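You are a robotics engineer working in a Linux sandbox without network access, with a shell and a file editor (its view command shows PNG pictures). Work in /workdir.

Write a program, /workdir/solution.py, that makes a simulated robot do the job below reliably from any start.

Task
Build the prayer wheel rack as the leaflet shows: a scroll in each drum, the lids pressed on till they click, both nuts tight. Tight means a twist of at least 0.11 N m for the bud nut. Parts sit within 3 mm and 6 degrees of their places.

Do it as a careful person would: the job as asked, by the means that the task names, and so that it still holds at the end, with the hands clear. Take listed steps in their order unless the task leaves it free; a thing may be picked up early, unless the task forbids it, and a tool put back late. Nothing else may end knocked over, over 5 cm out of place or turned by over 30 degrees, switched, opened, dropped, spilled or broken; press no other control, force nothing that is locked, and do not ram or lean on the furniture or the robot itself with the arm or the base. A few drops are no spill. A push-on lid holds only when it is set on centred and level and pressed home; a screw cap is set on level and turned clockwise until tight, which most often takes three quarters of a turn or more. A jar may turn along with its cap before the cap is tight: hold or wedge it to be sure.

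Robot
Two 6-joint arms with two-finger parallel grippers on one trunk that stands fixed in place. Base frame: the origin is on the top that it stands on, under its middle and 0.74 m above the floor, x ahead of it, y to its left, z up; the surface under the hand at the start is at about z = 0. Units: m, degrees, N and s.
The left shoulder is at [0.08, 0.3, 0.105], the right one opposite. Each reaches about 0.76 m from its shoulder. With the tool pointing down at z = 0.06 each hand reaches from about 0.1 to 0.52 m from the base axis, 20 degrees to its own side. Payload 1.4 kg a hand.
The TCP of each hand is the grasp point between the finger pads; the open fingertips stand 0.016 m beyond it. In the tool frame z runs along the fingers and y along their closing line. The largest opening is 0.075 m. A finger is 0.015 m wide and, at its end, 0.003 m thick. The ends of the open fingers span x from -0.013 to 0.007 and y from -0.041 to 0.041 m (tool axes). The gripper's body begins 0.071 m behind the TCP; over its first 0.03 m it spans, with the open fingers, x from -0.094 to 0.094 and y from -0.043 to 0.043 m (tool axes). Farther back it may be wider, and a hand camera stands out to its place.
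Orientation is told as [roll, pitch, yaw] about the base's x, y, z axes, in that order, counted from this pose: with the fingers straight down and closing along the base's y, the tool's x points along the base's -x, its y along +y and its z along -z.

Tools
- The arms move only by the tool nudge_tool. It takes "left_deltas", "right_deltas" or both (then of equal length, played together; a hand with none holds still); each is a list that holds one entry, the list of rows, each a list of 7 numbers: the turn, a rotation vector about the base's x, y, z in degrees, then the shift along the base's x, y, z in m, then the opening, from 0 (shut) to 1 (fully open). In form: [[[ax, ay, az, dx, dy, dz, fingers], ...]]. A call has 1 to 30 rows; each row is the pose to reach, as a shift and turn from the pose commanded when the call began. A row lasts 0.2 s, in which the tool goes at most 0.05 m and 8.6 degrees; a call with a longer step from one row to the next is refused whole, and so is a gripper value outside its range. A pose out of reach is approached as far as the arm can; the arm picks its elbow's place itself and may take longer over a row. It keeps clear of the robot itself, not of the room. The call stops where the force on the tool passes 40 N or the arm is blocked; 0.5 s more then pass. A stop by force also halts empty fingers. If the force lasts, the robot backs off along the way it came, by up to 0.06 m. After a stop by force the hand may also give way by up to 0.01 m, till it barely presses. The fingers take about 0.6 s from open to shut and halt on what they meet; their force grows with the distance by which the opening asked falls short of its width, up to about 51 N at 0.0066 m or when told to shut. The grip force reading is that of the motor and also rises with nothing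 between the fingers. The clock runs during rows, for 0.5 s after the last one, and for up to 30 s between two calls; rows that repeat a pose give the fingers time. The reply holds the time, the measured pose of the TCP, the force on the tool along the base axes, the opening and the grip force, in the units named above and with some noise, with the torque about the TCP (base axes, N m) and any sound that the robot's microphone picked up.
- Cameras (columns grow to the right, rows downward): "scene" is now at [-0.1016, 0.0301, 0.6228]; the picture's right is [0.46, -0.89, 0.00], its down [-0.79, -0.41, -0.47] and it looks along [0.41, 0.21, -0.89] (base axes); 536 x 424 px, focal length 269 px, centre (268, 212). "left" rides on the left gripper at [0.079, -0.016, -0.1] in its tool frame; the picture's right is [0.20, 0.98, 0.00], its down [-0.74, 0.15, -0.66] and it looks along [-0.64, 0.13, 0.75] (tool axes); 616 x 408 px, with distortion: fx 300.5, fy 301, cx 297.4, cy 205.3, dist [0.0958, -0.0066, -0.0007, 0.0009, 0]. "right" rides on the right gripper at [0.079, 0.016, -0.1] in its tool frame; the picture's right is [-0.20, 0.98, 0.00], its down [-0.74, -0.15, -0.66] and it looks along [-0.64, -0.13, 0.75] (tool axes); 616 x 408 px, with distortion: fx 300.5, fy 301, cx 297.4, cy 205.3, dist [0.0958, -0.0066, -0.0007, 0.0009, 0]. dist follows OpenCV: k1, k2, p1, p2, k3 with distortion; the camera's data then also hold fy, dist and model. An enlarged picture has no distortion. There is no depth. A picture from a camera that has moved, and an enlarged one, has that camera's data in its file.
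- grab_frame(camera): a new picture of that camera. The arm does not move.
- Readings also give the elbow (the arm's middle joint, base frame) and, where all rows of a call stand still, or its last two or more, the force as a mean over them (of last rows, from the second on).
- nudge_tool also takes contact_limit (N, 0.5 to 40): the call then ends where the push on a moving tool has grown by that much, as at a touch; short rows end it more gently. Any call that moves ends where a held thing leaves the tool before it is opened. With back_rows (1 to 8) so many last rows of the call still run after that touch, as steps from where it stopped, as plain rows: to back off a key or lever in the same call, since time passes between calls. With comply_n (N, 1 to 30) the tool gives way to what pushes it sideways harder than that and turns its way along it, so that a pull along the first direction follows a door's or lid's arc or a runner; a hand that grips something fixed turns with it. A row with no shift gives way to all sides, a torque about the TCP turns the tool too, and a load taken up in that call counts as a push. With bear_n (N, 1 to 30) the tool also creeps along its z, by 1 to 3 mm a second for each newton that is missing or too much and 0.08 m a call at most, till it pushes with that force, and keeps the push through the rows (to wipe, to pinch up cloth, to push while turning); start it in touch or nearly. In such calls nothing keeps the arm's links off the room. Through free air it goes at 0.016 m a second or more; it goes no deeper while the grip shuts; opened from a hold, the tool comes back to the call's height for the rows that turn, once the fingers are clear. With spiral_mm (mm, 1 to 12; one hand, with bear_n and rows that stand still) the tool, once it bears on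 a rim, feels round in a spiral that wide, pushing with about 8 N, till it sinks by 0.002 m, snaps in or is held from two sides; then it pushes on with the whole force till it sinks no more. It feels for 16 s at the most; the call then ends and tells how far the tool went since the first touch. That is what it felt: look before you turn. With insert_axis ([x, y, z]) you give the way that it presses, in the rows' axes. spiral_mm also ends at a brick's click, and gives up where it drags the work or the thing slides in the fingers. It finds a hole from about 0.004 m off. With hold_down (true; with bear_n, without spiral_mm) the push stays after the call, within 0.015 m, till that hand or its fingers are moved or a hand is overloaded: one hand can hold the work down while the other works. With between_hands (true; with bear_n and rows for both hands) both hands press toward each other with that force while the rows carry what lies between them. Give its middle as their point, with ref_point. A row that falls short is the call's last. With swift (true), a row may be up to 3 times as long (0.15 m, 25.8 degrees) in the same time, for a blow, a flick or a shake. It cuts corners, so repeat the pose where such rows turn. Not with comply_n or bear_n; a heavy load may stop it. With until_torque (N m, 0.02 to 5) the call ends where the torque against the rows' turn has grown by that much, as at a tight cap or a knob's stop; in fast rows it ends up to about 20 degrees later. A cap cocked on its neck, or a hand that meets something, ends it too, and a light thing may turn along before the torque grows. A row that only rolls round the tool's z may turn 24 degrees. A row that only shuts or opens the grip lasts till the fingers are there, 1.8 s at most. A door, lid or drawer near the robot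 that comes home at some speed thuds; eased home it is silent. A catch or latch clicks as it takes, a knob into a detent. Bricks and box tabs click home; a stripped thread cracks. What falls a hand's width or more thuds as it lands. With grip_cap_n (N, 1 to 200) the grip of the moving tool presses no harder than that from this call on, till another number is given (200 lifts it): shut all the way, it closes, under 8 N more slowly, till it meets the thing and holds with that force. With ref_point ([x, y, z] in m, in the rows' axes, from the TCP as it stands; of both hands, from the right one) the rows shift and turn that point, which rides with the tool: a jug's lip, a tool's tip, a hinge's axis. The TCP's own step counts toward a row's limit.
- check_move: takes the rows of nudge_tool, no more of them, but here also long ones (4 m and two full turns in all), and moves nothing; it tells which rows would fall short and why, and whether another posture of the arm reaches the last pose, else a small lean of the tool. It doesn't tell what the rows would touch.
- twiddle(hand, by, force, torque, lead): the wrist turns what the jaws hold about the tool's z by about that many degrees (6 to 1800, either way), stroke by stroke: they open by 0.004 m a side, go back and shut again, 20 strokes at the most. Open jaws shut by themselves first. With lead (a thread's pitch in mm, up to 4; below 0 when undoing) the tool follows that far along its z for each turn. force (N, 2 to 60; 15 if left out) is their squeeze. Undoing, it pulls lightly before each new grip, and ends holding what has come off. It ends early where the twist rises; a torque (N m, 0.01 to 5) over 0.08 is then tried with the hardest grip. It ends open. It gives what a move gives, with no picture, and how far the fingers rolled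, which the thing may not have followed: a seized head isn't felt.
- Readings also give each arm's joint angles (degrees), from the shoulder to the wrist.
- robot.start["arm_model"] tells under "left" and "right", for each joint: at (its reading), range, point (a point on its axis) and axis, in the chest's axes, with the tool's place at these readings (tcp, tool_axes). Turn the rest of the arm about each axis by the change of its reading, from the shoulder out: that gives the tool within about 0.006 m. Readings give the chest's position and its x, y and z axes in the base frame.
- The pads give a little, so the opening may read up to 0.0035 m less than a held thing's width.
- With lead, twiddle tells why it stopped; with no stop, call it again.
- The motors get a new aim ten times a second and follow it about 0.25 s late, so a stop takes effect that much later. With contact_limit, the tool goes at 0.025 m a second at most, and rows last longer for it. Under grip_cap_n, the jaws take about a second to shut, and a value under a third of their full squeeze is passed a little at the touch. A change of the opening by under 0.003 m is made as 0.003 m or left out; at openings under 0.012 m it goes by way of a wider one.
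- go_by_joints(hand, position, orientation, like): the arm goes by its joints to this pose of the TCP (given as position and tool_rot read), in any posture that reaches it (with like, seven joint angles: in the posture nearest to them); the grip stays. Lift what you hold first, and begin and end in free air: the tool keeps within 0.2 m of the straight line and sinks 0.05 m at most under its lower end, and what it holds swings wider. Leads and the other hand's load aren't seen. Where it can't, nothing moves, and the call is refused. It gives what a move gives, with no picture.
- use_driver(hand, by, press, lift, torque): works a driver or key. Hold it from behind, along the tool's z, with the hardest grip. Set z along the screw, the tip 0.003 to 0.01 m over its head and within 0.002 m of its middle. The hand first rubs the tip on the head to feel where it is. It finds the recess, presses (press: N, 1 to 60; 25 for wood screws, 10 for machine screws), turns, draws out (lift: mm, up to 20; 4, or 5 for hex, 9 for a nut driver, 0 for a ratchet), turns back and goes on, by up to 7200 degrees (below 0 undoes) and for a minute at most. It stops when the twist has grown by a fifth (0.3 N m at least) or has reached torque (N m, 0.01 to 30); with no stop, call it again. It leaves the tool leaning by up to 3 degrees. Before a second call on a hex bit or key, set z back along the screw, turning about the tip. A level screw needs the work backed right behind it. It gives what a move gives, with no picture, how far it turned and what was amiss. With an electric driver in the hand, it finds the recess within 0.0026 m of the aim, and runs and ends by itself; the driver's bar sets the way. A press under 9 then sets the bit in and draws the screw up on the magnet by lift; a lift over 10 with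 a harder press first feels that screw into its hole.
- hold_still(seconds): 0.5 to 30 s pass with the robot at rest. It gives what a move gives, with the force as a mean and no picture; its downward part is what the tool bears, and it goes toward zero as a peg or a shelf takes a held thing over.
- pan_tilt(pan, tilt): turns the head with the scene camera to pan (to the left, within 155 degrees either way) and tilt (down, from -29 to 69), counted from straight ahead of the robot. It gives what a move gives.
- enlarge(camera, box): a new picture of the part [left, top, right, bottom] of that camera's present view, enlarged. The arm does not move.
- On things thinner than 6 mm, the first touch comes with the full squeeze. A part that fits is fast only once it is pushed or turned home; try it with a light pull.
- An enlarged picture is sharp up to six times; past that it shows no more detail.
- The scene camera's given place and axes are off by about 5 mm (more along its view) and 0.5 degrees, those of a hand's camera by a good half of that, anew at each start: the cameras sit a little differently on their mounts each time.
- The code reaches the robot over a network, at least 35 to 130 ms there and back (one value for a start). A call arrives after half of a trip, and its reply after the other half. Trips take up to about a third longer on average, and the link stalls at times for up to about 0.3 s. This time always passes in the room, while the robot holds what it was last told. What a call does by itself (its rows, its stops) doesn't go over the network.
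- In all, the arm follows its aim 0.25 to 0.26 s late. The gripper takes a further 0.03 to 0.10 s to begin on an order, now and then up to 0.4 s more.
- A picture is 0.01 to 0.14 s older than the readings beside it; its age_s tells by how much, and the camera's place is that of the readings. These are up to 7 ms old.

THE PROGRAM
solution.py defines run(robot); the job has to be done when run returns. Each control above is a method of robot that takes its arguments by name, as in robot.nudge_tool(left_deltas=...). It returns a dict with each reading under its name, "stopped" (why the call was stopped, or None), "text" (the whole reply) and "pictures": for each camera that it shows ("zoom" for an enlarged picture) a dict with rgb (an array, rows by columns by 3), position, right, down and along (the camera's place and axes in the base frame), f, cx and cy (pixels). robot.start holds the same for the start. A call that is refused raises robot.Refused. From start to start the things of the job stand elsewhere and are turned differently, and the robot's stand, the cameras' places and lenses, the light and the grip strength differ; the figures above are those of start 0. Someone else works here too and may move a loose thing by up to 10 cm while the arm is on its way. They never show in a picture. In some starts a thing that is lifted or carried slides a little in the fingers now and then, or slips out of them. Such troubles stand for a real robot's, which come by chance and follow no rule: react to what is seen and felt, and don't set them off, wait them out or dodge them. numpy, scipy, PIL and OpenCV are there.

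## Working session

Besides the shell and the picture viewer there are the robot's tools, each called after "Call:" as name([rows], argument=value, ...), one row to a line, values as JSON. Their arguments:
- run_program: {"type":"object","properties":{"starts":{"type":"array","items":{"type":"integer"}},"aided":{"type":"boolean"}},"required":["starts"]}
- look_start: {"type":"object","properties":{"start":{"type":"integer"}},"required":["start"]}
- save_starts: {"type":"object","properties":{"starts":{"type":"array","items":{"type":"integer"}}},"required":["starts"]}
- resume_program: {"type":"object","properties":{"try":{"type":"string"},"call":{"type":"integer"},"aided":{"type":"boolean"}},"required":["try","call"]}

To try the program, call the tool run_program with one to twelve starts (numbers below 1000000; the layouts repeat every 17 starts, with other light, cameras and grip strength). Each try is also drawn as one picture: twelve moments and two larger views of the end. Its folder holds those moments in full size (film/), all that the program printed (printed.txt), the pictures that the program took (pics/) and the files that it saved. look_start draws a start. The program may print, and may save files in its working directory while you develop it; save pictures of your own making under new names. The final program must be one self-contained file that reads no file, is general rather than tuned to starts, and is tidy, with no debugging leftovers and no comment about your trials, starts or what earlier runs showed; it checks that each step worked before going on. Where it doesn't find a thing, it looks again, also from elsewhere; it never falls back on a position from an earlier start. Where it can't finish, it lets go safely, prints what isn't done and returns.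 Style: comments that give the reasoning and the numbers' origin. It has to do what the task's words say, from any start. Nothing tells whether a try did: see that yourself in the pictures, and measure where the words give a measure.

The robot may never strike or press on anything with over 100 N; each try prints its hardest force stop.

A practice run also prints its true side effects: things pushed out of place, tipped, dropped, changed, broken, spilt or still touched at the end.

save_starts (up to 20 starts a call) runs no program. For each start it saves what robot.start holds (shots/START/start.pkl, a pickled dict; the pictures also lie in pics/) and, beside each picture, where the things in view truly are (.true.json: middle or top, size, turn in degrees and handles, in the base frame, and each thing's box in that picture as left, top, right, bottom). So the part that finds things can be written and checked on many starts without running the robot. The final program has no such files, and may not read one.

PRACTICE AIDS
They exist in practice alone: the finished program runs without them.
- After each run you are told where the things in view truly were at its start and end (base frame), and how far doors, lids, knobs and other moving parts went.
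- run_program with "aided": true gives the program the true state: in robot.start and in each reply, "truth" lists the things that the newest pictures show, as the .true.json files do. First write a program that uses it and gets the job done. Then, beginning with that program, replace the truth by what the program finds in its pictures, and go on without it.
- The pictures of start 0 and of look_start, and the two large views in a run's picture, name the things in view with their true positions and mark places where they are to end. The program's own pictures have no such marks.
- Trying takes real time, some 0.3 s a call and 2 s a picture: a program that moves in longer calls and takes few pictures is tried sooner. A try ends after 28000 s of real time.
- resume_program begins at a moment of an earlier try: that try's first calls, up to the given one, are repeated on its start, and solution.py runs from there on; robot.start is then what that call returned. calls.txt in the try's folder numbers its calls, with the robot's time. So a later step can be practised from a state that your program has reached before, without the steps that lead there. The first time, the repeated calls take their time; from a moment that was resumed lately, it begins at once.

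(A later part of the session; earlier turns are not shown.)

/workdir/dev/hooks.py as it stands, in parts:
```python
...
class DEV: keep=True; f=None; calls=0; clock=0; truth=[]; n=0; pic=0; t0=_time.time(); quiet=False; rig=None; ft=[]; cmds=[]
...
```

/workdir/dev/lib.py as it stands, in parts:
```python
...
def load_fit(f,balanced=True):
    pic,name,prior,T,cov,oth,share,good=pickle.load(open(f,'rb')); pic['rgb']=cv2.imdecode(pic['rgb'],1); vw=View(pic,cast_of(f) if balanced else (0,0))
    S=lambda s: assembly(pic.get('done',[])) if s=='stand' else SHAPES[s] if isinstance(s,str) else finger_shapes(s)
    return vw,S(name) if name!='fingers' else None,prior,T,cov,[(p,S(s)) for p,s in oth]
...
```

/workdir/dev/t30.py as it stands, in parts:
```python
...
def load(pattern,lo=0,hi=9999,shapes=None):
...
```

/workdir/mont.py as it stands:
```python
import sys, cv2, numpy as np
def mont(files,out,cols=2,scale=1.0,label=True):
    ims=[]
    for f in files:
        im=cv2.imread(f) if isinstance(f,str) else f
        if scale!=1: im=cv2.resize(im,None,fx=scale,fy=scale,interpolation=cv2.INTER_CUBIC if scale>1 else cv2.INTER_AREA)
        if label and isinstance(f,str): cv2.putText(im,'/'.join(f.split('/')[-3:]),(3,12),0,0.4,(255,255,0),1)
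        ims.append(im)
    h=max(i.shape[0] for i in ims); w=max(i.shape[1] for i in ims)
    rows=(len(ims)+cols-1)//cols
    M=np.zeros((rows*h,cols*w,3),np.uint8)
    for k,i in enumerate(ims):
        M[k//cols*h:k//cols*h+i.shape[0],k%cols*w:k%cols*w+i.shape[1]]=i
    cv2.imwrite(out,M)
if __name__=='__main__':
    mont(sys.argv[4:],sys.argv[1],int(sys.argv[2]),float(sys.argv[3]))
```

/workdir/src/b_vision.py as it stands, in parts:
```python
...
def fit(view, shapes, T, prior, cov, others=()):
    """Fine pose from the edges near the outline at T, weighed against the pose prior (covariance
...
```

```bash
cd /workdir; grep -n "SETBACK" runs/033_start164/log.txt | head -3 | cut -c1-120; n=$(grep -m1 "PLAN rail" runs/033_start164/log.txt | awk '{print $1}'); ./sg 033_start164 $n $((n+130)) "PLAN|SETBACK|set down|lost|found|held|grip|TEXT|SEATED|put_on|threaded|ERR|align|fit rail|CHECKP" | cut -c1-190
```

```text
967: 755  586.7 SETBACK the rail sticks above its seat 
989: 811  620.0 SETBACK the fingers read 32.4 mm on a rail 
1066: 909  687.8 SETBACK the stand isn't seen where it was 
 655 503.6 CHECKPOINT rail real 700
 655 503.6 PLAN rail [0.1964 -0.0272 0. ] left grasp 18 facing 180 lean 0 cost 0.85 None
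 659 507.5 fit rail left OK share 0.90 n 117 maha 1.7 d [0.1 0.33 -0.25 -2.46 2.13 0.7 ] sd [0.8811 0.1431 0.6876] f 300 swell -0.17
 662 509.4 fit rail left BAD share 0.14 n 129 maha 0.7 d [0.08 -0.21 -0.01 0.86 0.29 -0.93] sd [1.17 0.2 0.66] f 300 swell 0.05
 662 509.4 fit rail left OK share 0.62 n 103 maha 12.2 d [-0.01 -0.05 -0.09 0.26 14.55 0.47] sd [0.9096 0.1012 0.409 ] f 300 swell -0.03
 662 509.4 fit rail left OK share 0.72 n 91 maha 4.9 d [0.12 -0.54 -0.02 47.38 14.53 0.02] sd [0.5335 0.1 0.4252] f 300 swell -0.07
 662 509.4 align rail 0 off 3.79 [-0.05 0.03 -0.13 -15.1 -0.83 1.06]
 665 512.0 fit rail left OK share 0.64 n 132 maha 0.9 d [-0.1 0.08 -0.07 -1.23 -0.01 -0.15] sd [0.3827 0.0903 0.2762] f 300 swell -0.05
 665 512.0 align rail 1 off 0.60 [-0.05 -0.37 -0.03 0.23 -1.13 2.54]
 668 513.6 fit rail left OK share 0.65 n 147 maha 1.4 d [-0.13 0.11 0.06 -0.04 -0.89 0.51] sd [0.2774 0.0822 0.1902] f 300 swell -0.06
 668 513.6 align rail 0 off 0.60 [0.04 -0.11 -0.11 -0.2 -0.37 -1.12]
 669 515.1 grip rail 0.0294
 672 517.0 fit rail left OK share 0.56 n 110 maha 2.2 d [-0.15 -0.18 0.05 -0.42 0.32 1.63] sd [0.3463 0.0961 0.216 ] f 300 swell 0.15
 672 517.0 fit rail left OK share 0.59 n 113 maha 1.2 d [-0.8 0.75 0.53 2.02 0.77 0.54] sd [0.3781 0.0975 0.2274] f 300 swell 0.21
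 672 517.0 fit rail left OK share 0.57 n 110 maha 0.3 d [-0.13 0.51 0.43 -1.79 0.65 0.95] sd [0.3382 0.0971 0.2261] f 300 swell 0.08
 672 517.0 held rail [-0.15 -0.12 0.06 -0.02 0.31 0.43]
 672 517.0 put_on rail 0 facing 1 drop 0.0 cost 0.45
 676 520.7 fit rail left OK share 0.55 n 110 maha 0.2 d [0.1 -0.03 -0.01 -0.13 -0.03 0.1 ] sd [0.2703 0.0852 0.1803] f 300 swell -0.01
 676 520.7 fit rail left OK share 0.58 n 110 maha 0.0 d [0.21 0.02 0.01 0.4 -0.03 0.11] sd [0.3528 0.101 0.2349] f 300 swell 0.23
 676 520.7 fit rail left OK share 0.58 n 110 maha 0.0 d [0.2 0.02 0.01 0.39 -0.03 0.11] sd [0.3565 0.1023 0.2364] f 300 swell 0.24
 679 523.4 fit rail left OK share 0.54 n 110 maha 0.3 d [0.02 -0.08 -0.05 -0.04 -0. -0.03] sd [0.2483 0.0864 0.1691] f 300 swell 0.03
 679 523.4 fit rail left OK share 0.55 n 110 maha 0.1 d [-0.24 -0.06 -0.04 -0.36 -0.13 0.18] sd [0.3711 0.1067 0.2448] f 300 swell 0.17
 679 523.4 fit rail left OK share 0.56 n 110 maha 0.1 d [0.38 0.16 0.13 -0.93 -0.37 0.8 ] sd [0.41 0.299 0.266] f 300 swell 0.01
 679 523.4 align stand 0 off 3.61 [0.55 0.51 -0.09 -2.95 0.95 -2.79]
 682 526.0 fit rail left OK share 0.52 n 110 maha 0.2 d [0.08 0.09 0.03 -0.01 -0. -0.01] sd [0.231 0.0842 0.1601] f 300 swell 0.02
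 682 526.0 fit rail left OK share 0.57 n 109 maha 0.7 d [0.61 0.73 0.33 -2.64 0.12 -0.3 ] sd [0.3468 0.246 0.2431] f 300 swell 0.16
 682 526.0 fit rail left OK share 0.58 n 109 maha 0.1 d [-0.03 0.9 0.53 -2.15 0.09 -0.15] sd [0.3304 0.0994 0.2272] f 300 swell 0.02
 682 526.0 align stand 1 off 1.68 [0.01 0.25 -0.06 -1.38 -0.52 0.82]
 685 528.6 fit rail left OK share 0.54 n 110 maha 0.1 d [-0.01 -0.01 -0. -0.01 -0.03 0.07] sd [0.2256 0.0829 0.1542] f 300 swell 0.01
 685 528.6 fit rail left OK share 0.57 n 110 maha 0.2 d [-0.22 -0.54 -0.26 0.26 -0.3 0.69] sd [0.3703 0.1043 0.2411] f 300 swell -0.22
 685 528.6 fit rail left OK share 0.64 n 115 maha 2.7 d [-0.58 0.42 0.24 15.98 -0.35 0.47] sd [0.6177 0.3806 0.3105] f 300 swell -0.04
 685 528.6 align stand 2 off 0.70 [0.24 0.03 0.03 -0.14 0.42 -1.37]
 685 528.6 ERR rail view 50.8 lat -4.8 up 21.7 dist 139 | z -2.0 true [289. 25. 147.]
 685 528.6 CHECKPOINT hover rail real 729
 688 531.1 fit rail left OK share 0.55 n 110 maha 2.9 d [-0.08 0.5 -0.02 -0.11 0.04 -0.06] sd [0.2231 0.0813 0.1461] f 300 swell 0.07
 688 531.1 fit rail left OK share 0.56 n 117 maha 0.9 d [0.03 1.67 0.64 1.89 0.38 -0.75] sd [0.411 0.251 0.2364] f 300 swell 0.25
 688 531.1 fit rail left OK share 0.66 n 115 maha 4.8 d [-0.18 1.02 0.34 21.82 -0.06 0.13] sd [0.4838 0.1214 0.2219] f 300 swell -0.18
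 688 531.1 threaded rail 0 0 [0.57 -0.19 -0.1 -0.5 -1.19 -2.27]
 688 531.1 ERR rail view 51.4 lat -5.2 up 20.8 dist 139 | z -2.6 true [288. 26. 139.]
 691 533.1 fit rail left OK share 0.59 n 110 maha 1.0 d [-0.04 0.23 0.09 0.02 -0.02 -0.01] sd [0.2152 0.0803 0.1461] f 300 swell 0.05
 691 533.1 fit rail left OK share 0.61 n 111 maha 1.0 d [0.36 0.71 0.38 3.45 0.14 -0.2 ] sd [0.3935 0.1039 0.2328] f 300 swell -0.02
 691 533.1 fit rail left OK share 0.63 n 111 maha 0.4 d [-0.26 0.82 0.42 5.49 0.19 -0.49] sd [0.4209 0.1036 0.2346] f 300 swell 0.27
 694 535.6 fit rail left OK share 0.53 n 110 maha 0.1 d [-0. 0.01 -0. 0.06 -0.04 0.03] sd [0.2215 0.0813 0.1497] f 300 swell 0.06
 694 535.6 fit rail left OK share 0.58 n 111 maha 0.7 d [-0.74 0.91 0.52 -0.39 0.29 -0.69] sd [0.3874 0.1026 0.23 ] f 300 swell 0.06
 694 535.6 fit rail left OK share 0.57 n 127 maha 1.9 d [2.16 1.21 0.53 9.25 0.99 -1.87] sd [0.4482 0.3198 0.2514] f 300 swell 0.62
 694 535.6 align stand 0 off 1.32 [-0.2 0.17 -0.05 -0.97 -0.64 0.49]
 697 538.1 fit rail left OK share 0.53 n 110 maha 0.3 d [0.06 -0.09 0.01 -0.03 0.01 0.09] sd [0.2164 0.0822 0.1508] f 300 swell 0.01
 697 538.1 fit rail left OK share 0.56 n 111 maha 2.1 d [-0.92 0.97 0.57 -4.4 0.37 -0.86] sd [0.3255 0.0977 0.2168] f 300 swell -0.24
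 697 538.1 fit rail left OK share 0.55 n 113 maha 0.4 d [-1.05 1.16 0.68 -2.41 0.39 -0.94] sd [0.3466 0.1011 0.2236] f 300 swell 0.87
 697 538.1 align stand 1 off 0.80 [0.1 0.12 -0.06 -0.69 0.08 -0.4 ]
 697 538.1 ERR rail view 49.9 lat -4.3 up 20.7 dist 139 | z -2.0 true [289. 22. 146.]
 697 538.1 CHECKPOINT hover rail real 753
 700 540.8 fit rail left OK share 0.51 n 110 maha 2.4 d [0.02 0.36 -0.1 -0.16 -0.03 0.04] sd [0.2213 0.0825 0.1489] f 300 swell 0.08
 700 540.8 fit rail left OK share 0.56 n 115 maha 0.8 d [-0.32 1.6 0.56 1.48 0.41 -0.97] sd [0.3968 0.0991 0.2231] f 300 swell -0.23
 700 540.8 fit rail left OK share 0.58 n 117 maha 0.3 d [-0.33 1.62 0.52 3.18 0.48 -1.27] sd [0.3523 0.0987 0.2046] f 300 swell 0.30
 700 540.8 threaded rail 2 0 [0.47 -0.26 -0.07 1.25 -0.63 -1.91]
 700 540.8 ERR rail view 49.8 lat -5.5 up 20.9 dist 139 | z -1.3 true [289. 23. 138.]
 703 542.9 fit rail left OK share 0.53 n 110 maha 0.6 d [-0.02 0.19 0.07 -0.04 0.04 -0.04] sd [0.2269 0.0818 0.1444] f 300 swell 0.03
 703 542.9 fit rail left OK share 0.61 n 113 maha 1.1 d [-0.94 0.97 0.55 1.88 0.34 -0.7 ] sd [0.392 0.0972 0.214 ] f 300 swell -0.07
 703 542.9 fit rail left OK share 0.61 n 113 maha 0.2 d [-0.6 0.97 0.57 1.4 0.31 -0.58] sd [0.3694 0.0965 0.21 ] f 300 swell 0.04
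 706 545.4 fit rail left OK share 0.52 n 110 maha 0.2 d [-0.07 0.07 0.02 0.01 0.02 -0.05] sd [0.2268 0.0819 0.1484] f 300 swell 0.01
 706 545.4 fit rail left OK share 0.60 n 111 maha 1.2 d [0.42 0.73 0.44 -3.69 0.22 -0.3 ] sd [0.3362 0.0966 0.2146] f 300 swell 0.51
 706 545.4 fit rail left OK share 0.59 n 114 maha 0.6 d [-1.47 1.15 0.71 2.99 0.46 -1.06] sd [0.3857 0.1005 0.2208] f 300 swell 0.17
 706 545.4 align stand 0 off 1.03 [-0.4 -0.21 -0.01 0.86 -0.05 0.79]
 709 547.9 fit rail left OK share 0.52 n 110 maha 0.1 d [0.08 0.02 0.03 -0.07 -0.02 -0. ] sd [0.2251 0.0823 0.1508] f 300 swell 0.04
 709 547.9 fit rail left OK share 0.55 n 111 maha 0.8 d [1.1 -0.63 -0.26 -0.29 -0.33 1.01] sd [0.3719 0.1034 0.2322] f 300 swell -0.18
 709 547.9 fit rail left OK share 0.62 n 114 maha 3.0 d [-1.25 0.16 0.18 16.88 -0.01 0.08] sd [0.4852 0.1163 0.2229] f 300 swell -0.18
 709 547.9 align stand 1 off 0.68 [-0.28 0.01 -0.08 0.5 0.24 0.2 ]
 709 547.9 ERR rail view 50.0 lat -4.5 up 21.0 dist 138 | z -1.6 true [288. 26. 145.]
 709 547.9 CHECKPOINT hover rail real 774
 712 550.5 fit rail left OK share 0.48 n 110 maha 6.3 d [0.05 0.44 -0.17 -0.08 -0.07 0.34] sd [0.2286 0.0831 0.1497] f 300 swell 0.02
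 712 550.5 fit rail left OK share 0.57 n 111 maha 1.6 d [0.5 1.78 0.35 -4.42 0.27 -0.36] sd [0.3273 0.0941 0.2094] f 300 swell 0.20
 712 550.5 fit rail left OK share 0.57 n 112 maha 0.6 d [-0.16 0.79 -0.14 7.62 -0.35 0.67] sd [0.417 0.1109 0.2137] f 300 swell -0.16
 712 550.5 threaded rail -2 0 [0.48 -0.31 -0.16 -2.43 -1.24 -2.75]
 712 550.5 ERR rail view 50.8 lat -5.1 up 19.6 dist 138 | z -2.1 true [288. 27. 138.]
 715 552.5 fit rail left OK share 0.51 n 111 maha 1.2 d [0.05 0.31 -0.03 -0.13 -0.05 0.04] sd [0.2237 0.0848 0.1514] f 300 swell 0.02
 715 552.5 fit rail left OK share 0.59 n 112 maha 0.7 d [0.16 1.46 0.64 -0.34 0.38 -0.75] sd [0.3788 0.0972 0.2075] f 300 swell 0.20
 715 552.5 fit rail left OK share 0.61 n 115 maha 5.1 d [0.27 1.12 0.46 22.3 0.29 -0.57] sd [0.5005 0.123 0.218 ] f 300 swell 0.27
 718 555.1 fit rail left OK share 0.57 n 112 maha 4.8 d [-0.01 0.44 0.2 -0.11 0.04 -0.19] sd [0.22 0.0812 0.1395] f 300 swell 0.05
 718 555.1 fit rail left OK share 0.62 n 112 maha 0.3 d [0.1 0.68 0.38 1.28 0.19 -0.34] sd [0.3914 0.095 0.2055] f 300 swell 0.14
 718 555.1 fit rail left OK share 0.62 n 112 maha 0.1 d [0.59 0.68 0.39 1.05 0.21 -0.29] sd [0.4069 0.2863 0.2447] f 300 swell 0.05
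 718 555.1 align stand 0 off 1.08 [-0.14 -0.02 -0.05 0.44 -0.83 -0.6 ]
 721 557.7 fit rail left OK share 0.58 n 112 maha 0.6 d [0.04 0.07 0.08 -0.04 0.06 -0.05] sd [0.2158 0.079 0.1357] f 300 swell 0.04
 721 557.7 fit rail left OK share 0.63 n 112 maha 1.6 d [0.43 0.45 0.3 4.65 0.32 -0.46] sd [0.4055 0.2441 0.2168] f 300 swell -0.06
 721 557.7 fit rail left OK share 0.63 n 112 maha 0.4 d [-0.77 0.43 0.31 4.93 0.3 -0.58] sd [0.3868 0.1005 0.2007] f 300 swell 0.01
 721 557.7 align stand 1 off 0.68 [-0.1 0.02 -0.08 0.2 -0.28 1.57]
 721 557.7 ERR rail view 49.7 lat -5.0 up 20.1 dist 138 | z -0.9 true [291. 24. 143.]
 721 557.7 CHECKPOINT hover rail real 797
 724 560.2 fit rail left OK share 0.46 n 112 maha 2.4 d [0.01 0.26 -0.1 -0.02 -0.05 0.22] sd [0.2303 0.0824 0.1444] f 300 swell -0.02
 724 560.2 fit rail left OK share 0.55 n 110 maha 0.8 d [0.19 0.42 -0.41 -2.31 -0.46 1.13] sd [0.353 0.1027 0.2072] f 300 swell 0.30
 724 560.2 fit rail left OK share 0.65 n 103 maha 3.0 d [0.1 2.38 0.74 -16.65 0.41 -0.27] sd [0.4302 0.335 0.2962] f 300 swell -0.04
 724 560.2 threaded rail 0 2 [0.25 -0.03 0.04 -0.95 0.82 -3.49]
 724 560.2 ERR rail view 50.5 lat -4.8 up 18.9 dist 138 | z -1.9 true [290. 25. 137.]
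 727 562.2 fit rail left OK share 0.52 n 112 maha 6.0 d [-0.03 0.73 -0.06 -0.2 -0.02 0.01] sd [0.22 0.0834 0.1423] f 300 swell 0.03
 727 562.2 fit rail left OK share 0.58 n 112 maha 0.2 d [-0.07 1.04 0.13 -1.43 0. 0.02] sd [0.351 0.0969 0.1903] f 300 swell -0.03
 727 562.2 fit rail left OK share 0.63 n 116 maha 5.1 d [0.24 0.91 0.06 22.6 -0. -0.23] sd [0.5 0.1253 0.2013] f 300 swell -0.11
 730 564.9 fit rail left OK share 0.55 n 112 maha 2.3 d [-0.05 0.3 0.12 -0.02 0.07 -0.17] sd [0.2227 0.0811 0.1335] f 300 swell 0.02
 730 564.9 fit rail left OK share 0.62 n 112 maha 0.4 d [0.2 0.66 0.44 -1.37 0.3 -0.42] sd [0.3453 0.0928 0.1887] f 300 swell 0.07
 730 564.9 fit rail left OK share 0.62 n 112 maha 0.1 d [0.44 0.68 0.45 -1.45 0.3 -0.39] sd [0.3444 0.0932 0.189 ] f 300 swell 0.02
 730 564.9 align stand 0 off 2.10 [-0.49 -0.03 -0.23 -1.7 -0.54 0.42]
 733 567.4 fit rail left OK share 0.57 n 112 maha 0.3 d [-0.02 -0.09 -0. -0.1 0.04 -0. ] sd [0.2167 0.0796 0.1326] f 300 swell 0.02
 733 567.4 fit rail left OK share 0.60 n 114 maha 0.6 d [0.02 0.86 0.51 1.19 0.47 -0.96] sd [0.3724 0.0955 0.1919] f 300 swell 0.22
 733 567.4 fit rail left OK share 0.57 n 116 maha 0.3 d [1.12 0.65 0.37 -0.31 0.56 -0.93] sd [0.4305 0.2659 0.2299] f 300 swell 0.69
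 733 567.4 align stand 1 off 1.18 [-0.03 -0.01 -0.12 -0.88 -0.51 0.43]
 733 567.4 ERR rail view 51.1 lat -5.0 up 18.5 dist 138 | z -1.8 true [288. 25. 145.]
 733 567.4 CHECKPOINT hover rail real 819
 736 569.9 fit rail left OK share 0.59 n 112 maha 3.1 d [-0.05 0.47 -0.08 -0.1 0. -0.05] sd [0.2226 0.0799 0.1259] f 300 swell 0.12
 736 569.9 fit rail left OK share 0.60 n 112 maha 0.4 d [0.76 0.57 0.01 -1.38 -0.05 0.23] sd [0.3697 0.2309 0.2043] f 300 swell 0.29
 736 569.9 fit rail left OK share 0.60 n 116 maha 2.8 d [0.57 0.63 0.02 16.67 -0.1 0.07] sd [0.6348 0.3195 0.2498] f 300 swell -0.07
 736 569.9 threaded rail 0 -2 [0.58 -0.23 -0.01 0.26 -2.12 -1.62]
 736 569.9 ERR rail view 52.1 lat -4.9 up 17.9 dist 138 | z -1.9 true [287. 25. 139.]
 739 572.0 fit rail left OK share 0.58 n 112 maha 0.3 d [0.04 0.12 0.06 -0.06 0.01 0.03] sd [0.2217 0.0803 0.1261] f 300 swell 0.04
 739 572.0 fit rail left OK share 0.58 n 111 maha 0.4 d [-0.43 0.4 0.27 1.98 0.07 -0.03] sd [0.3831 0.1001 0.1917] f 300 swell -0.03
 739 572.0 fit rail left OK share 0.59 n 112 maha 0.0 d [-0.02 0.15 0.13 -1.49 -0.06 0.27] sd [0.3624 0.0962 0.1834] f 300 swell -0.12
 742 574.6 fit rail left OK share 0.57 n 112 maha 0.3 d [-0.05 0.05 0.04 0.02 -0.03 0.09] sd [0.2191 0.0799 0.1275] f 300 swell 0.00
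 742 574.6 fit rail left OK share 0.58 n 112 maha 0.0 d [-0.18 0.04 0.04 0.06 -0.06 0.17] sd [0.3647 0.0972 0.1897] f 300 swell -0.12
 742 574.6 fit rail left OK share 0.60 n 130 maha 0.9 d [-1.06 1.2 0.55 -7.97 0.44 -1.32] sd [0.3426 0.1157 0.213 ] f 300 swell -0.09
 742 574.6 align stand 0 off 1.14 [0.39 0.22 0.02 -0.63 -0.28 -2.36]
 745 577.1 fit rail left OK share 0.58 n 112 maha 0.1 d [-0.01 0.01 0.01 -0.09 -0. -0.02] sd [0.2152 0.0798 0.1274] f 300 swell 0.02
 745 577.1 fit rail left OK share 0.58 n 112 maha 0.0 d [-0.1 0.05 0.05 -0.24 -0. 0.02] sd [0.3604 0.0976 0.1877] f 300 swell -0.24
 745 577.1 fit rail left OK share 0.60 n 111 maha 0.6 d [-2.25 -0.09 -0.05 -1.41 -0.15 0.09] sd [0.3371 0.1009 0.1816] f 300 swell -0.03
 745 577.1 align stand 1 off 1.42 [0.43 0.39 0.01 -0.81 0.33 -2.88]
 748 579.5 fit rail left OK share 0.60 n 112 maha 0.4 d [0.02 0.12 0.07 0.01 -0.01 -0.01] sd [0.2166 0.0788 0.1224] f 300 swell -0.02
 748 579.5 fit rail left OK share 0.63 n 113 maha 3.1 d [-0.5 0.55 0.33 6.62 0.36 -0.67] sd [0.424 0.1011 0.1879] f 300 swell 0.10
 748 579.5 fit rail left OK share 0.61 n 112 maha 0.0 d [0.12 0.22 0.15 0.45 0.1 -0.11] sd [0.3605 0.0956 0.1797] f 300 swell -0.08
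 748 579.5 align stand 2 off 0.99 [0.14 0.28 -0.02 -0.25 -0.35 -2.53]
 748 579.5 ERR rail view 51.6 lat -4.6 up 17.6 dist 138 | z -1.8 true [289. 21. 148.]
 748 579.5 CHECKPOINT hover rail real 845
 751 582.2 fit rail left BAD share 0.40 n 112 maha 4.8 d [0.07 0.58 -0.11 0.01 -0.07 -0.13] sd [0.2299 0.0889 0.1308] f 300 swell -0.27
 751 582.2 fit rail left OK share 0.59 n 113 maha 0.8 d [0.51 2.77 0.34 -1.93 0.36 -0.32] sd [0.3684 0.1989 0.1798] f 300 swell 0.19
 751 582.2 fit rail left OK share 0.58 n 117 maha 4.4 d [2.29 2.95 0.32 17.79 1.05 -2.16] sd [0.5728 0.2829 0.2259] f 300 swell 0.45
 751 582.2 threaded rail 4 0 [0.59 2.87 0.36 1.14 -0.76 -7.24]
 751 582.2 ERR rail view 50.5 lat -4.3 up 14.8 dist 137 | z -4.6 true [288. 21. 136.]
 753 584.5 CHECKPOINT lowered rail real 863
 755 586.7 fit rail left BAD share 0.33 n 137 maha 2.6 d [0.46 0.04 0.1 -0.65 -0.81 2.09] sd [0.7215 0.2153 0.461 ] f 300 swell -0.04
 755 586.7 fit rail left OK share 0.56 n 147 maha 13.1 d [2.22 5.67 0.1 -1.43 -2.32 11.36] sd [0.3043 0.1406 0.1319] f 300 swell 0.23
 755 586.7 SEATED rail 0 True [0.15 1.71 116.42]
 755 586.7 ERR rail view 49.6 lat -3.6 up 12.0 dist 132 | z -6.0 true [287. 20. 130.]
 755 586.7 SETBACK the rail sticks above its seat 
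 758 589.8 TEXT go_by_joints 
```

```bash
cd /workdir; ./sg 033_start164 756 912 "PLAN|SETBACK|set down|lost|found|held|grip|TEXT nudge|SEATED|put_on|threaded|ERR|align|fit rail|fit stand|CHECKP" | cut -c1-170; python - <<'E'
import cv2,numpy as np,os
ims=[cv2.resize(cv2.imread(f'runs/033_start164/fits/{n:04d}.jpg'),None,fx=.67,fy=.67,interpolation=cv2.INTER_AREA) for n in (659,662,668,672,685,755)]
cv2.imwrite('/tmp/o.png',np.vstack([np.hstack(ims[:3]),np.hstack(ims[3:])]))
E
```

```text
 758 589.8 TEXT go_by_joints 
 800 606.9 CHECKPOINT rail real 912
 804 614.6 fit rail right OK share 0.70 n 116 maha 0.5 d [-0.11 0.13 0. -1.32 -1.29 -1.2 ] sd [0.9417 0.2415 0.9798] f 300 swell -0.17
 807 616.5 fit rail right OK share 0.69 n 123 maha 2.1 d [0.01 0.14 0.34 -1.12 -1.19 -0. ] sd [0.7992 0.232 0.6508] f 300 swell -0.11
 807 616.5 align rail 0 off 0.67 [0.21 -0.27 0.47 -1.31 1.85 1.48]
 810 618.6 fit rail right OK share 0.70 n 140 maha 0.4 d [0.07 0. -0.04 -0.72 0.03 0.28] sd [0.3212 0.0927 0.2922] f 300 swell 0.40
 810 618.6 align rail 0 off 0.72 [0.07 -0.06 -0.26 0.85 1.31 0.14]
 811 620.0 grip rail 0.0324
 811 620.0 SETBACK the fingers read 32.4 mm on a rail 
 815 623.2 TEXT go_by_joints 
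 857 638.5 CHECKPOINT rail real 955
 861 648.3 fit rail left OK share 0.50 n 116 maha 7.9 d [-0.21 -0.27 1.27 1.26 -2.26 -0.02] sd [1.2 0.2 0.95] f 300 swell -0.22
 861 648.3 fit rail left OK share 0.58 n 115 maha 6.9 d [-0.29 0.46 1.9 -7.43 -2.37 -5.27] sd [1.04 0.2 0.94] f 300 swell 0.32
 861 648.3 fit rail left OK share 0.60 n 112 maha 1.6 d [-0.26 0.13 1.85 -18.01 -2.68 -4.84] sd [0.9261 0.2071 0.9334] f 300 swell -0.07
 864 650.4 fit rail left OK share 0.58 n 121 maha 9.0 d [-0.08 -0.32 -0.04 2.17 -2.89 -0.17] sd [0.8544 0.1888 0.6314] f 300 swell -0.30
 864 650.4 fit rail left OK share 0.58 n 121 maha 1.4 d [-0.08 -0.16 0.07 -2.48 -2.82 -0.72] sd [0.848 0.1895 0.648 ] f 300 swell 0.00
 864 650.4 fit rail left OK share 0.65 n 117 maha 1.6 d [0.05 0.37 0.11 -22.38 -2.64 -2.1 ] sd [0.7046 0.1914 0.6542] f 300 swell -0.02
 864 650.4 align rail 0 off 1.03 [-0.77 -0.2 0.15 -0.36 -3.86 1.03]
 867 652.9 fit rail left OK share 0.55 n 120 maha 0.8 d [0.12 -0.06 0.1 0.29 0.8 -0.03] sd [0.7428 0.1907 0.5503] f 300 swell -0.17
 867 652.9 fit rail left OK share 0.55 n 120 maha 0.1 d [0.07 -0.01 0.11 0.76 0.8 -0.15] sd [0.8081 0.192 0.5691] f 300 swell -0.14
 867 652.9 fit rail left OK share 0.61 n 116 maha 1.6 d [-0.29 0.28 0.28 -24.77 0.87 -2.37] sd [0.6194 0.1364 0.59 ] f 300 swell 0.18
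 867 652.9 align rail 1 off 0.42 [-0.35 -0.17 0.25 0.72 -1.3 -0.66]
 870 655.6 fit rail left OK share 0.61 n 132 maha 3.3 d [-0.06 -0.28 0.13 -1.04 -0.07 1.78] sd [0.2985 0.0888 0.2495] f 300 swell 0.08
 870 655.6 fit rail left OK share 0.62 n 136 maha 1.4 d [-0.09 0.06 0.22 4.25 0.13 0.99] sd [0.2459 0.0888 0.2435] f 300 swell 0.33
 870 655.6 fit rail left OK share 0.62 n 133 maha 2.1 d [0.02 -0.3 0.13 -1.21 -0.08 1.87] sd [0.3051 0.0879 0.2514] f 300 swell 0.17
 870 655.6 align rail 0 off 3.14 [-0.49 -0.21 -0.05 1.01 2.75 5.66]
 873 658.2 fit rail left OK share 0.61 n 133 maha 1.2 d [0.09 -0.1 0.11 -0.2 0.74 0.41] sd [0.2573 0.086 0.2451] f 300 swell -0.10
 873 658.2 fit rail left OK share 0.61 n 133 maha 0.5 d [0.04 -0.1 0.11 -0.19 0.74 0.38] sd [0.2629 0.0867 0.2493] f 300 swell 0.07
 873 658.2 fit rail left OK share 0.69 n 121 maha 4.4 d [-0.14 -0.01 0.07 -26.48 1.1 -1.09] sd [0.5131 0.108 0.3299] f 300 swell 0.21
 873 658.2 align rail 1 off 2.14 [-0.22 -0.3 -0.01 2.22 2.1 3.25]
 876 660.7 fit rail left OK share 0.63 n 132 maha 0.3 d [0.03 -0.05 -0.02 0.04 -0.01 -0.19] sd [0.2413 0.0816 0.23 ] f 300 swell -0.14
 876 660.7 align rail 2 off 1.15 [-0.26 -0.32 -0.13 1.75 1.52 0.84]
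 877 662.0 grip rail 0.0294
 879 663.3 CHECKPOINT lowered rail real 982
 881 665.1 fit stand left OK share 0.64 n 45 maha 4.7 d [-0.18 -0.19 -0.45 1.13 -2.8 -0.81] sd [1.47 0.37 1.07] f 300 swell -0.17
 881 665.1 fit rail left BAD share 0.23 n 116 maha 1.7 d [-0.15 0.33 -0.16 -0.54 0.56 -0.37] sd [1.04 0.23 0.85] f 300 swell 0.09
 881 665.1 fit rail left BAD share 0.33 n 116 maha 8.1 d [-1.14 5.51 -0.2 1.3 0.03 1.57] sd [0.5782 0.2361 0.5046] f 300 swell -0.23
 881 665.1 SEATED rail 0 False [0. 0. 106.4]
 881 665.1 ERR rail view 22.8 lat 24.6 up 62.6 dist 147 | z 31.0 true [251. 20. 83.]
 883 667.5 CHECKPOINT nut real 1002
 883 667.5 PLAN nut [0.4142 -0.4654 0. ] right grasp 5 facing -24 lean 0 cost 1.04 None
 895 678.4 align nut 0 off 0.50 [0.09 -0.25 -0.43 -1.12 -1.41 0.75]
 899 680.3 align nut 0 off 0.20 [-0.08 0.01 -0.03 0.03 0.22 -0.35]
 900 681.9 grip nut 0.0246
 904 683.8 held nut [-0.04 -1.48 0. -0.29 -0.1 0.15]
 904 683.8 put_on nut -128 facing 25 drop 0.0 cost 0.86
 909 687.8 fit stand right BAD share 0.24 n 227 maha 5.5 d [-0.5 0.39 -0.49 -1.23 -7.47 -2.12] sd [0.2602 0.3147 0.315 ] f 300 swell -0.48
 909 687.8 fit stand right BAD share 0.26 n 236 maha 7.7 d [0.66 0.39 -1.16 -0.69 -7.55 -3.66] sd [0.2674 0.2694 0.2882] f 300 swell -0.35
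 909 687.8 fit stand right BAD share 0.28 n 234 maha 3.5 d [0.37 0.87 -0.45 -1.07 -9.92 -1.78] sd [0.2547 0.2944 0.2868] f 300 swell -0.13
 909 687.8 SETBACK the stand isn't seen where it was 
```

View /tmp/o.png

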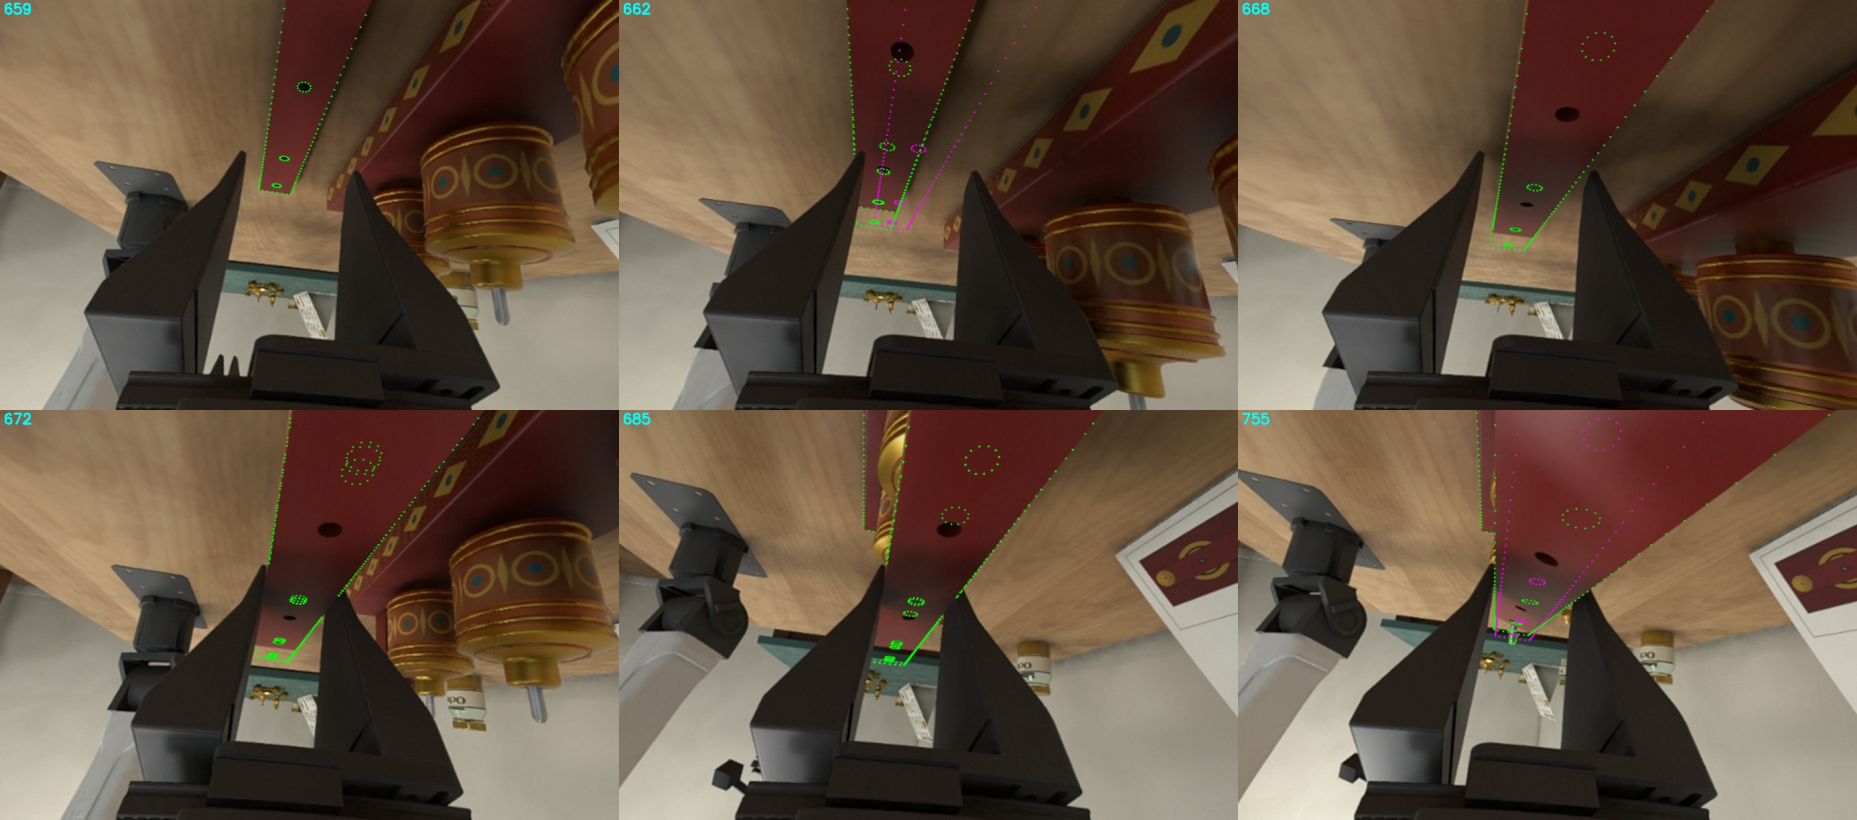

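```bash
cd /workdir; sed -n 40,80p dev/lib.py | cut -c1-260; grep -h SEATED runs/028*/log.txt runs/03[1-3]*/log.txt | awk '{print $4,$6}' | sort | uniq -c; for f in runs/028*/log.txt runs/03[13]*/log.txt; do grep -A400 "held thing left" $f | grep -E "lost |found |INSPECT" | head -3 | cut -c1-110 | sed "s|^|${f:5:12} |"; done
```

```text
import functools
@functools.cache
def _casts(run):
    hands={l.split()[0]:l.split()[4] for l in open(f'/workdir/runs/{run}/log.txt') if l.split()[2:3]==['fit']}
    return hands,{c:colour_cast(load_pic(run,'000_'+c)) for c in('scene','left','right')}
def cast_of(f):
    hands,casts=_casts(f.split('/')[-3]); return casts[hands[str(int(os.path.basename(f)[:4]))]]
def load_fit(f,balanced=True):
    pic,name,prior,T,cov,oth,share,good=pickle.load(open(f,'rb')); pic['rgb']=cv2.imdecode(pic['rgb'],1); vw=View(pic,cast_of(f) if balanced else (0,0))
    S=lambda s: assembly(pic.get('done',[])) if s=='stand' else SHAPES[s] if isinstance(s,str) else finger_shapes(s)
    return vw,S(name) if name!='fingers' else None,prior,T,cov,[(p,S(s)) for p,s in oth]
def marks(vw,T,k=2,crop=None):
    im=cv2.resize(vw.picture['rgb'][:,:,::-1],None,fx=k,fy=k,interpolation=cv2.INTER_CUBIC); Fl=fit.last
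    for p,w in zip(vw.project(apply(T,Fl['P'])),Fl['w']): cv2.circle(im,tuple(int(x) for x in np.round(((p+.5)*k-.5)*8)),10,(0,255,0) if w>.5 else (255,0,255),-1,cv2.LINE_AA,3)
    return im if crop is None else im[int(crop[1]*k):int(crop[3]*k),int(crop[0]*k):int(crop[2]*k)]
def load_pic(run,name):
    j=json.load(open(f'/workdir/runs/{run}/pics/{name}.json')); j['rgb']=cv2.imread(f'/workdir/runs/{run}/pics/{name}.png')[:,:,::-1].copy(); return j
def load_ck(run,n):
    import gzip; return load_rig(None,pickle.load(gzip.open(f'/workdir/runs/{run}/ck/{n}.pkl.gz')))
def pic_names(run):
    L=[l.split() for l in open(f'/workdir/runs/{run}/calls.txt')]
    pics=sorted(glob.glob(f'/workdir/runs/{run}/pics/*.png'),key=lambda f:int(os.path.basename(f).split('_')[0]))[3:]
    return dict(zip([int(l[0]) for l in L if len(l)>3 and l[3] in('grab_frame','enlarge')],[os.path.basename(p)[:-4] for p in pics]))
def sheet(ims,cols,out='/tmp/o.png'):
    h,w=max(i.shape[0] for i in ims),max(i.shape[1] for i in ims); S=np.zeros((h*((len(ims)+cols-1)//cols),w*cols,3),np.uint8)
    for k,i in enumerate(ims): S[k//cols*h:k//cols*h+i.shape[0],k%cols*w:k%cols*w+i.shape[1]]=i
    cv2.imwrite(out,S)
     54 bush True
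     52 drum True
      1 lid False
     50 lid True
     32 nut True
      1 rail False
     17 rail True
     51 scroll True
028_start157  293  245.1 lost drum [ 0.0124 -0.1788  0.0883]
028_start157  304  258.6 found drum [ 0.0115 -0.1791  0.024 ] tilt 0 heading -0
028_start157  328  277.8 INSPECT drum [ 0.0115 -0.179   0.024 ] was 0 [[0.41 0.56 0.72]
028_start158  388  348.1 lost scroll [ 0.1714 -0.132   0.0784]
028_start158  397  358.8 found scroll [ 0.1753 -0.137   0.0185] tilt 0 heading -0
028_start158  441  398.0 INSPECT scroll [ 0.1752 -0.137   0.0185] was 0 [[-0.61 -0.34  0.71]
031_start154  496  408.9 lost scroll [ 0.242 -0.19   0.156]
031_start154  504  414.4 found scroll [ 0.242  -0.2427  0.0185] tilt 0 heading 0
031_start154  558  451.9 INSPECT scroll [ 0.242  -0.2426  0.0185] was 0 [[-0.66  0.22  0.72]
031_start160  614  445.4 lost lid [ 0.3653 -0.1353  0.0771]
031_start160  624  453.5 found lid [ 0.3882 -0.184   0.013 ] tilt 180 heading 0
031_start160  673  482.7 INSPECT lid [ 0.3881 -0.184   0.013 ] was 180 [[-0.69 -0.06  0.72]
033_start166  318  253.7 lost drum [ 0.0604 -0.1314  0.0868]
033_start166  328  262.0 found drum [ 0.055  -0.1293  0.024 ] tilt 0 heading 0
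033_start166  358  290.4 INSPECT drum [ 0.0548 -0.1291  0.024 ] was 0 [[ 0.26  0.64  0.72]
033_start195  257  224.8 lost drum [-0.0749 -0.0795  0.0899]
033_start195  269  238.3 found drum [-0.1013 -0.007   0.0269] tilt 90 heading -71
033_start195  308  284.2 INSPECT drum [-0.1013 -0.007   0.0269] was 90 [[ 0.48 -0.66  0.58]
```

```bash
cd /workdir; cat dev/turn_test.py; cat dev/plan_test.py | cut -c1-240
```

```text
"""python dev/turn_test.py first last: righting of fallen parts, belief = truth"""
import sys
exec(open('/workdir/dev/plan_test.py').read().split("if __name__=='__main__':")[0])
def inspect(rig,part): part.doubtful=False
os.makedirs('/workdir/fake/turn'+sys.argv[1],exist_ok=True); os.chdir('/workdir/fake/turn'+sys.argv[1])
for n in (map(int,sys.argv[3:]) if sys.argv[3:] else range(int(sys.argv[1]),int(sys.argv[2]))):
    rng=np.random.default_rng(n); L=n%17; rig=setup(L,1); t0=time.time()
    name=['drum','scroll','lid','nut'][n%4]
    for k in KINDS:
        if k==name: break
        for t,p in zip(rig.loose(k),KINDS[k].places): t.place=p; rig.finish(t)
    part=rig.loose(name)[rng.integers(2)]; a=part.pose()[:2,3]; b=rig.stand.pose()[:2,3]
    tilt=int(rng.choice(TIPPED[name].rests[:1] if name!='nut' else TIPPED[name].rests))
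    def free(p,yaw):
        T=shift(*p)@turn(2,yaw)@lying(name,tilt); P=apply(T,part_balls(name)[:,:3])
        return min([s.distance(apply(inv(t.pose()),P)).min() for t in rig.things if t is not part for s in t.shapes]+[f.distance(P).min() for f in FEET]+[norm(P[:,:2],axis=1).min()-0.06,rig.from_clutter(P*[1,1,0]).min()+0.01])>0.001
    while True:
        p=a+(b-a)*rng.uniform(0,0.5); yaw=rng.uniform(0,360)
        if free(p,yaw): break
    way=turn(2,yaw+90)[:2,0]*0.002
    for _ in range(int(rng.uniform(0,0.14 if name in('drum','scroll') else 0.05)/0.002)):
        if free(p+way,yaw): p=p+way
    part.put(None,shift(*p)@turn(2,yaw),on_table(1),tilt); seq=[tilt]; log('CASE',n)
    try:
        for k in range(5):
            if not part.tilt: break
            advance(rig,KINDS[name],0); part.doubtful=False; seq.append(int(part.tilt))
    except Setback as e: seq.append(str(e))
    print(n,L,name,np.round(p,2),'yaw %.0f'%yaw,'stand %.3f base %.2f'%(rig.from_stand(p),from_bases(p)),seq,'real %.0f'%(time.time()-t0),flush=True)
"""python dev/plan_test.py L [seed]: the whole job without pictures; the belief is the truth"""
import sys
exec(open('/workdir/dev/fake.py').read().split("if __name__")[0].replace("exec(compile(open('/workdir/solution.py').read(),'/workdir/solution.py','exec'))","exec(open('/workdir/dev/lib.py').read())"))
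class Stub(Fake):
    def render(s,c,box=None): return s.S['pictures'][c]
    def fingers(s,h,w): s.w[h]=w if w>0 else WIDTH[0]
    def nudge_tool(s,**k):
        r=Fake.nudge_tool(s,**k); r['heard']='snap' if WIDTH[0]==KINDS['lid'].width else None; return r
WIDTH=[0]
def look(rig,arm,thing=None): return None
def examine(*a): return True
Rig.observe=lambda *a: True
Rig.picture=lambda *a: None
Rig.in_sight=lambda *a: False
Rig.survey=lambda *a: None
def explore(*a): pass
def truth_error(*a): pass
def checkpoint(*a): pass
_reach=reach_for
def reach_for(rig,arm,part,goal): WIDTH[0]=part.kind.width; _reach(rig,arm,part,goal)
def gauge(*a): pass
def inspect(rig,part): part.doubtful=False
def align(*a,**k): pass
def look_on_stand(*a): pass
LOADED=LOADED*0
def tighten(rig,nut):
    arm,hold,arc=choose_stroke(rig,nut); reach_for(rig,arm,nut,lambda height=0.0: shift(z=height)@nut.pose()@turn(2,arc[0])@hold); rig.finish(nut); rise(arm,0.05)
def setup(L,seed):
    R=Stub(L+17*seed)
    for h in SIDE: R.off[h]*=0
    rig=Rig(R); rng=np.random.default_rng(seed*17+L)
    for a in rig.arms: rig.belief.x[a.slot]=rng.multivariate_normal(np.zeros(len(a.slot)),a.unknown)*0.7*bool(seed)
    for k,x,y,yaw in layout(L):
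        t=Thing(rig.belief,k,shift(x,y)@turn(2,yaw),on_table(1)); rig.things.append(t)
        if k=='stand': rig.stand=t
    seen={}
    for f in glob.glob(f'/workdir/shots/{L}/pics/*.true.json'):
        for t in json.load(open(f))['things']:
            if t['name'] not in NAMES.values() and 'size' in t and 'centre' in t: seen[(t['name'],tuple(t['centre']))]=t
    for t in seen.values():
        if max(t['size'])<0.6: rig.covered|=Box((0,0,0),np.array(t['size'])/MM).distance(apply(inv(shift(*t['centre'][:2])@turn(2,t.get('yaw',0))),GRID))<0.005
    rig.bare=~rig.covered; rig.map_clutter()
    for k in KINDS:
        n=sum(t.name==k for t in rig.things)
        if n<len(KINDS[k].places):
            t=Thing(rig.belief,k,np.eye(4),on_table(1)); t.anchor=free_spots(rig,t)[0]; rig.things.append(t)
    for a in rig.arms: a.swing([tucked(a,a.q[0]),tucked(a,60*SIDE[a.hand])])
    return rig
if __name__=='__main__':
    L=int(sys.argv[1]); seed=int(sys.argv[2]) if sys.argv[2:] else 0
    os.makedirs(f'/workdir/fake/p{L}_{seed}',exist_ok=True); os.chdir(f'/workdir/fake/p{L}_{seed}'); t0=time.time()
    rig=setup(L,seed); import io
    with contextlib.redirect_stdout(io.StringIO()) as out: build(rig); stow(rig)
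    print(L,seed,'done',len(rig.done),'clock %.0f real %.0f'%(rig.robot.clock,time.time()-t0),out.getvalue().replace('\n',' | ')[:420],flush=True)
```

```bash
cd /workdir; cat > /tmp/t.py <<'E'
import sys; sys.path.insert(0,'/workdir/dev'); exec(open('/workdir/dev/lib.py').read())
DEV.quiet=True
for run in sorted(glob.glob('runs/028*')+glob.glob('runs/03[13]*')):
    out=[]
    for f in sorted(glob.glob('/workdir/'+run+'/fits/*_rail_*.pkl')):
        try: vw,S,prior,T,cov,oth=load_fit(f)
        except Exception as e: vw,S,prior,T,cov,oth=load_fit(f,False)
        old=pickle.load(open(f,'rb'))[6]
        if old<0.42: continue
        T2,_,sh,n=fit(vw,S,T,prior,cov,oth); F=fit.last; w=F['M'][:,0]**2
        out.append((int(os.path.basename(f)[:4]),sh,(w*F['w']).sum()/max(w.sum(),1e-9),w.sum()))
    if out:
        o=np.array(out); print(run[5:],len(o),'share',np.round(np.percentile(o[:,1],[0,50,100]),2),'along',np.round(np.percentile(o[:,2],[0,10,50,100]),2),'w',np.round(np.percentile(o[:,3],[0,50]),1))
        if '164' in run: print(' '.join('%d:%.2f/%.2f'%tuple(r[:3]) for r in o[:24]))
E
OMP_NUM_THREADS=1 python /tmp/t.py; grep -B8 "SEATED lid.*False" runs/028*/log.txt runs/03[1-3]*/log.txt | cut -c1-190
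```

```text
028_start153 13 share [0.69 0.85 0.9 ] along [0.87 0.9  0.91 0.91] w [6.5 6.6]
028_start157 28 share [0.55 0.83 0.89] along [0.51 0.65 0.85 0.9 ] w [3.6 5.1]
028_start158 10 share [0.83 0.87 0.89] along [0.76 0.88 0.9  0.91] w [5.8 6.7]
028_start161 10 share [0.84 0.87 0.9 ] along [0.85 0.87 0.89 0.91] w [3.9 6. ]
028_start165 9 share [0.86 0.88 0.9 ] along [0.76 0.88 0.91 0.92] w [4.9 5. ]
028_start168 10 share [0.89 0.89 0.91] along [0.9  0.9  0.91 0.92] w [6.4 7.1]
031_start154 10 share [0.52 0.85 0.9 ] along [0.44 0.57 0.87 0.9 ] w [5.4 6.3]
031_start156 8 share [0.88 0.89 0.91] along [0.89 0.9  0.91 0.91] w [7.4 7.4]
031_start159 14 share [0.87 0.88 0.9 ] along [0.91 0.91 0.91 0.91] w [5. 5.]
031_start160 23 share [0.86 0.88 0.9 ] along [0.9  0.91 0.91 0.92] w [5.4 6.5]
031_start186 17 share [0.83 0.87 0.89] along [0.71 0.79 0.87 0.91] w [6.4 9.5]
033_start163 9 share [0.83 0.84 0.9 ] along [0.78 0.79 0.8  0.91] w [4.6 6.7]
033_start164 105 share [0.45 0.58 0.9 ] along [0.28 0.34 0.41 0.91] w [2.6 5.6]
659:0.90/0.91 662:0.62/0.48 662:0.72/0.45 665:0.64/0.48 668:0.65/0.45 672:0.58/0.39 672:0.58/0.44 672:0.57/0.46 676:0.54/0.35 676:0.57/0.40 676:0.57/0.39 679:0.54/0.36 679:0.55/0.34 679:0.56/0.40 682:0.51/0.37 682:0.58/0.40 682:0.58/0.42 685:0.54/0.39 685:0.57/0.43 685:0.64/0.59 688:0.55/0.36 688:0.56/0.39 688:0.66/0.80 691:0.59/0.40
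033_start166 11 share [0.8  0.89 0.9 ] along [0.82 0.83 0.9  0.91] w [5.1 5.2]
033_start167 15 share [0.72 0.79 0.88] along [0.72 0.77 0.81 0.92] w [11. 11.]
033_start174 14 share [0.71 0.78 0.9 ] along [0.79 0.79 0.85 0.91] w [2.4 4.5]
runs/028_start157/log.txt- 860  715.1 follow right miss [-0.   -0.3   0.29 -0.4  -0.1   0.  ] mm [ 0.2303 -0.2628  0.6699] way [ 0.  1.  1. -1.  0.  0.] 
runs/028_start157/log.txt- 860  715.1 CHECKPOINT lowered lid real 1247
runs/028_start157/log.txt- 862  716.6 press 8 [-0.2 -0.6 12. ] False
runs/028_start157/log.txt- 864  717.9 TEXT nudge_tool right joints allow a turn about the tool's z of: [120.0, -130.0] | heard: snap
runs/028_start157/log.txt- 864  717.9 press 14 [ 0.  -1.4 17.4] True
runs/028_start157/log.txt- 868  720.4 fit stand right OK share 0.73 n 58 maha 0.9 d [ 0.15 -0.13  0.37  1.1   0.96 -0.52] sd [0.2887 0.5795 0.344 ] f 300 swell -0.02
runs/028_start157/log.txt- 868  720.4 fit lid right BAD share 0.42 n 87 maha 2.3 d [-0.11  0.17  0.    0.06 -0.35 -1.28] sd [0.4682 0.1434 0.2036] f 300 swell -0.06
runs/028_start157/log.txt- 868  720.4 fit lid right OK share 0.50 n 53 maha 2.3 d [ 1.44 -2.42  0.02  0.03  0.45 -5.08] sd [0.8024 0.4136 0.2815] f 300 swell 0.03
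runs/028_start157/log.txt: 868  720.4 SEATED lid -76 False [-76.   0.  77.]
```

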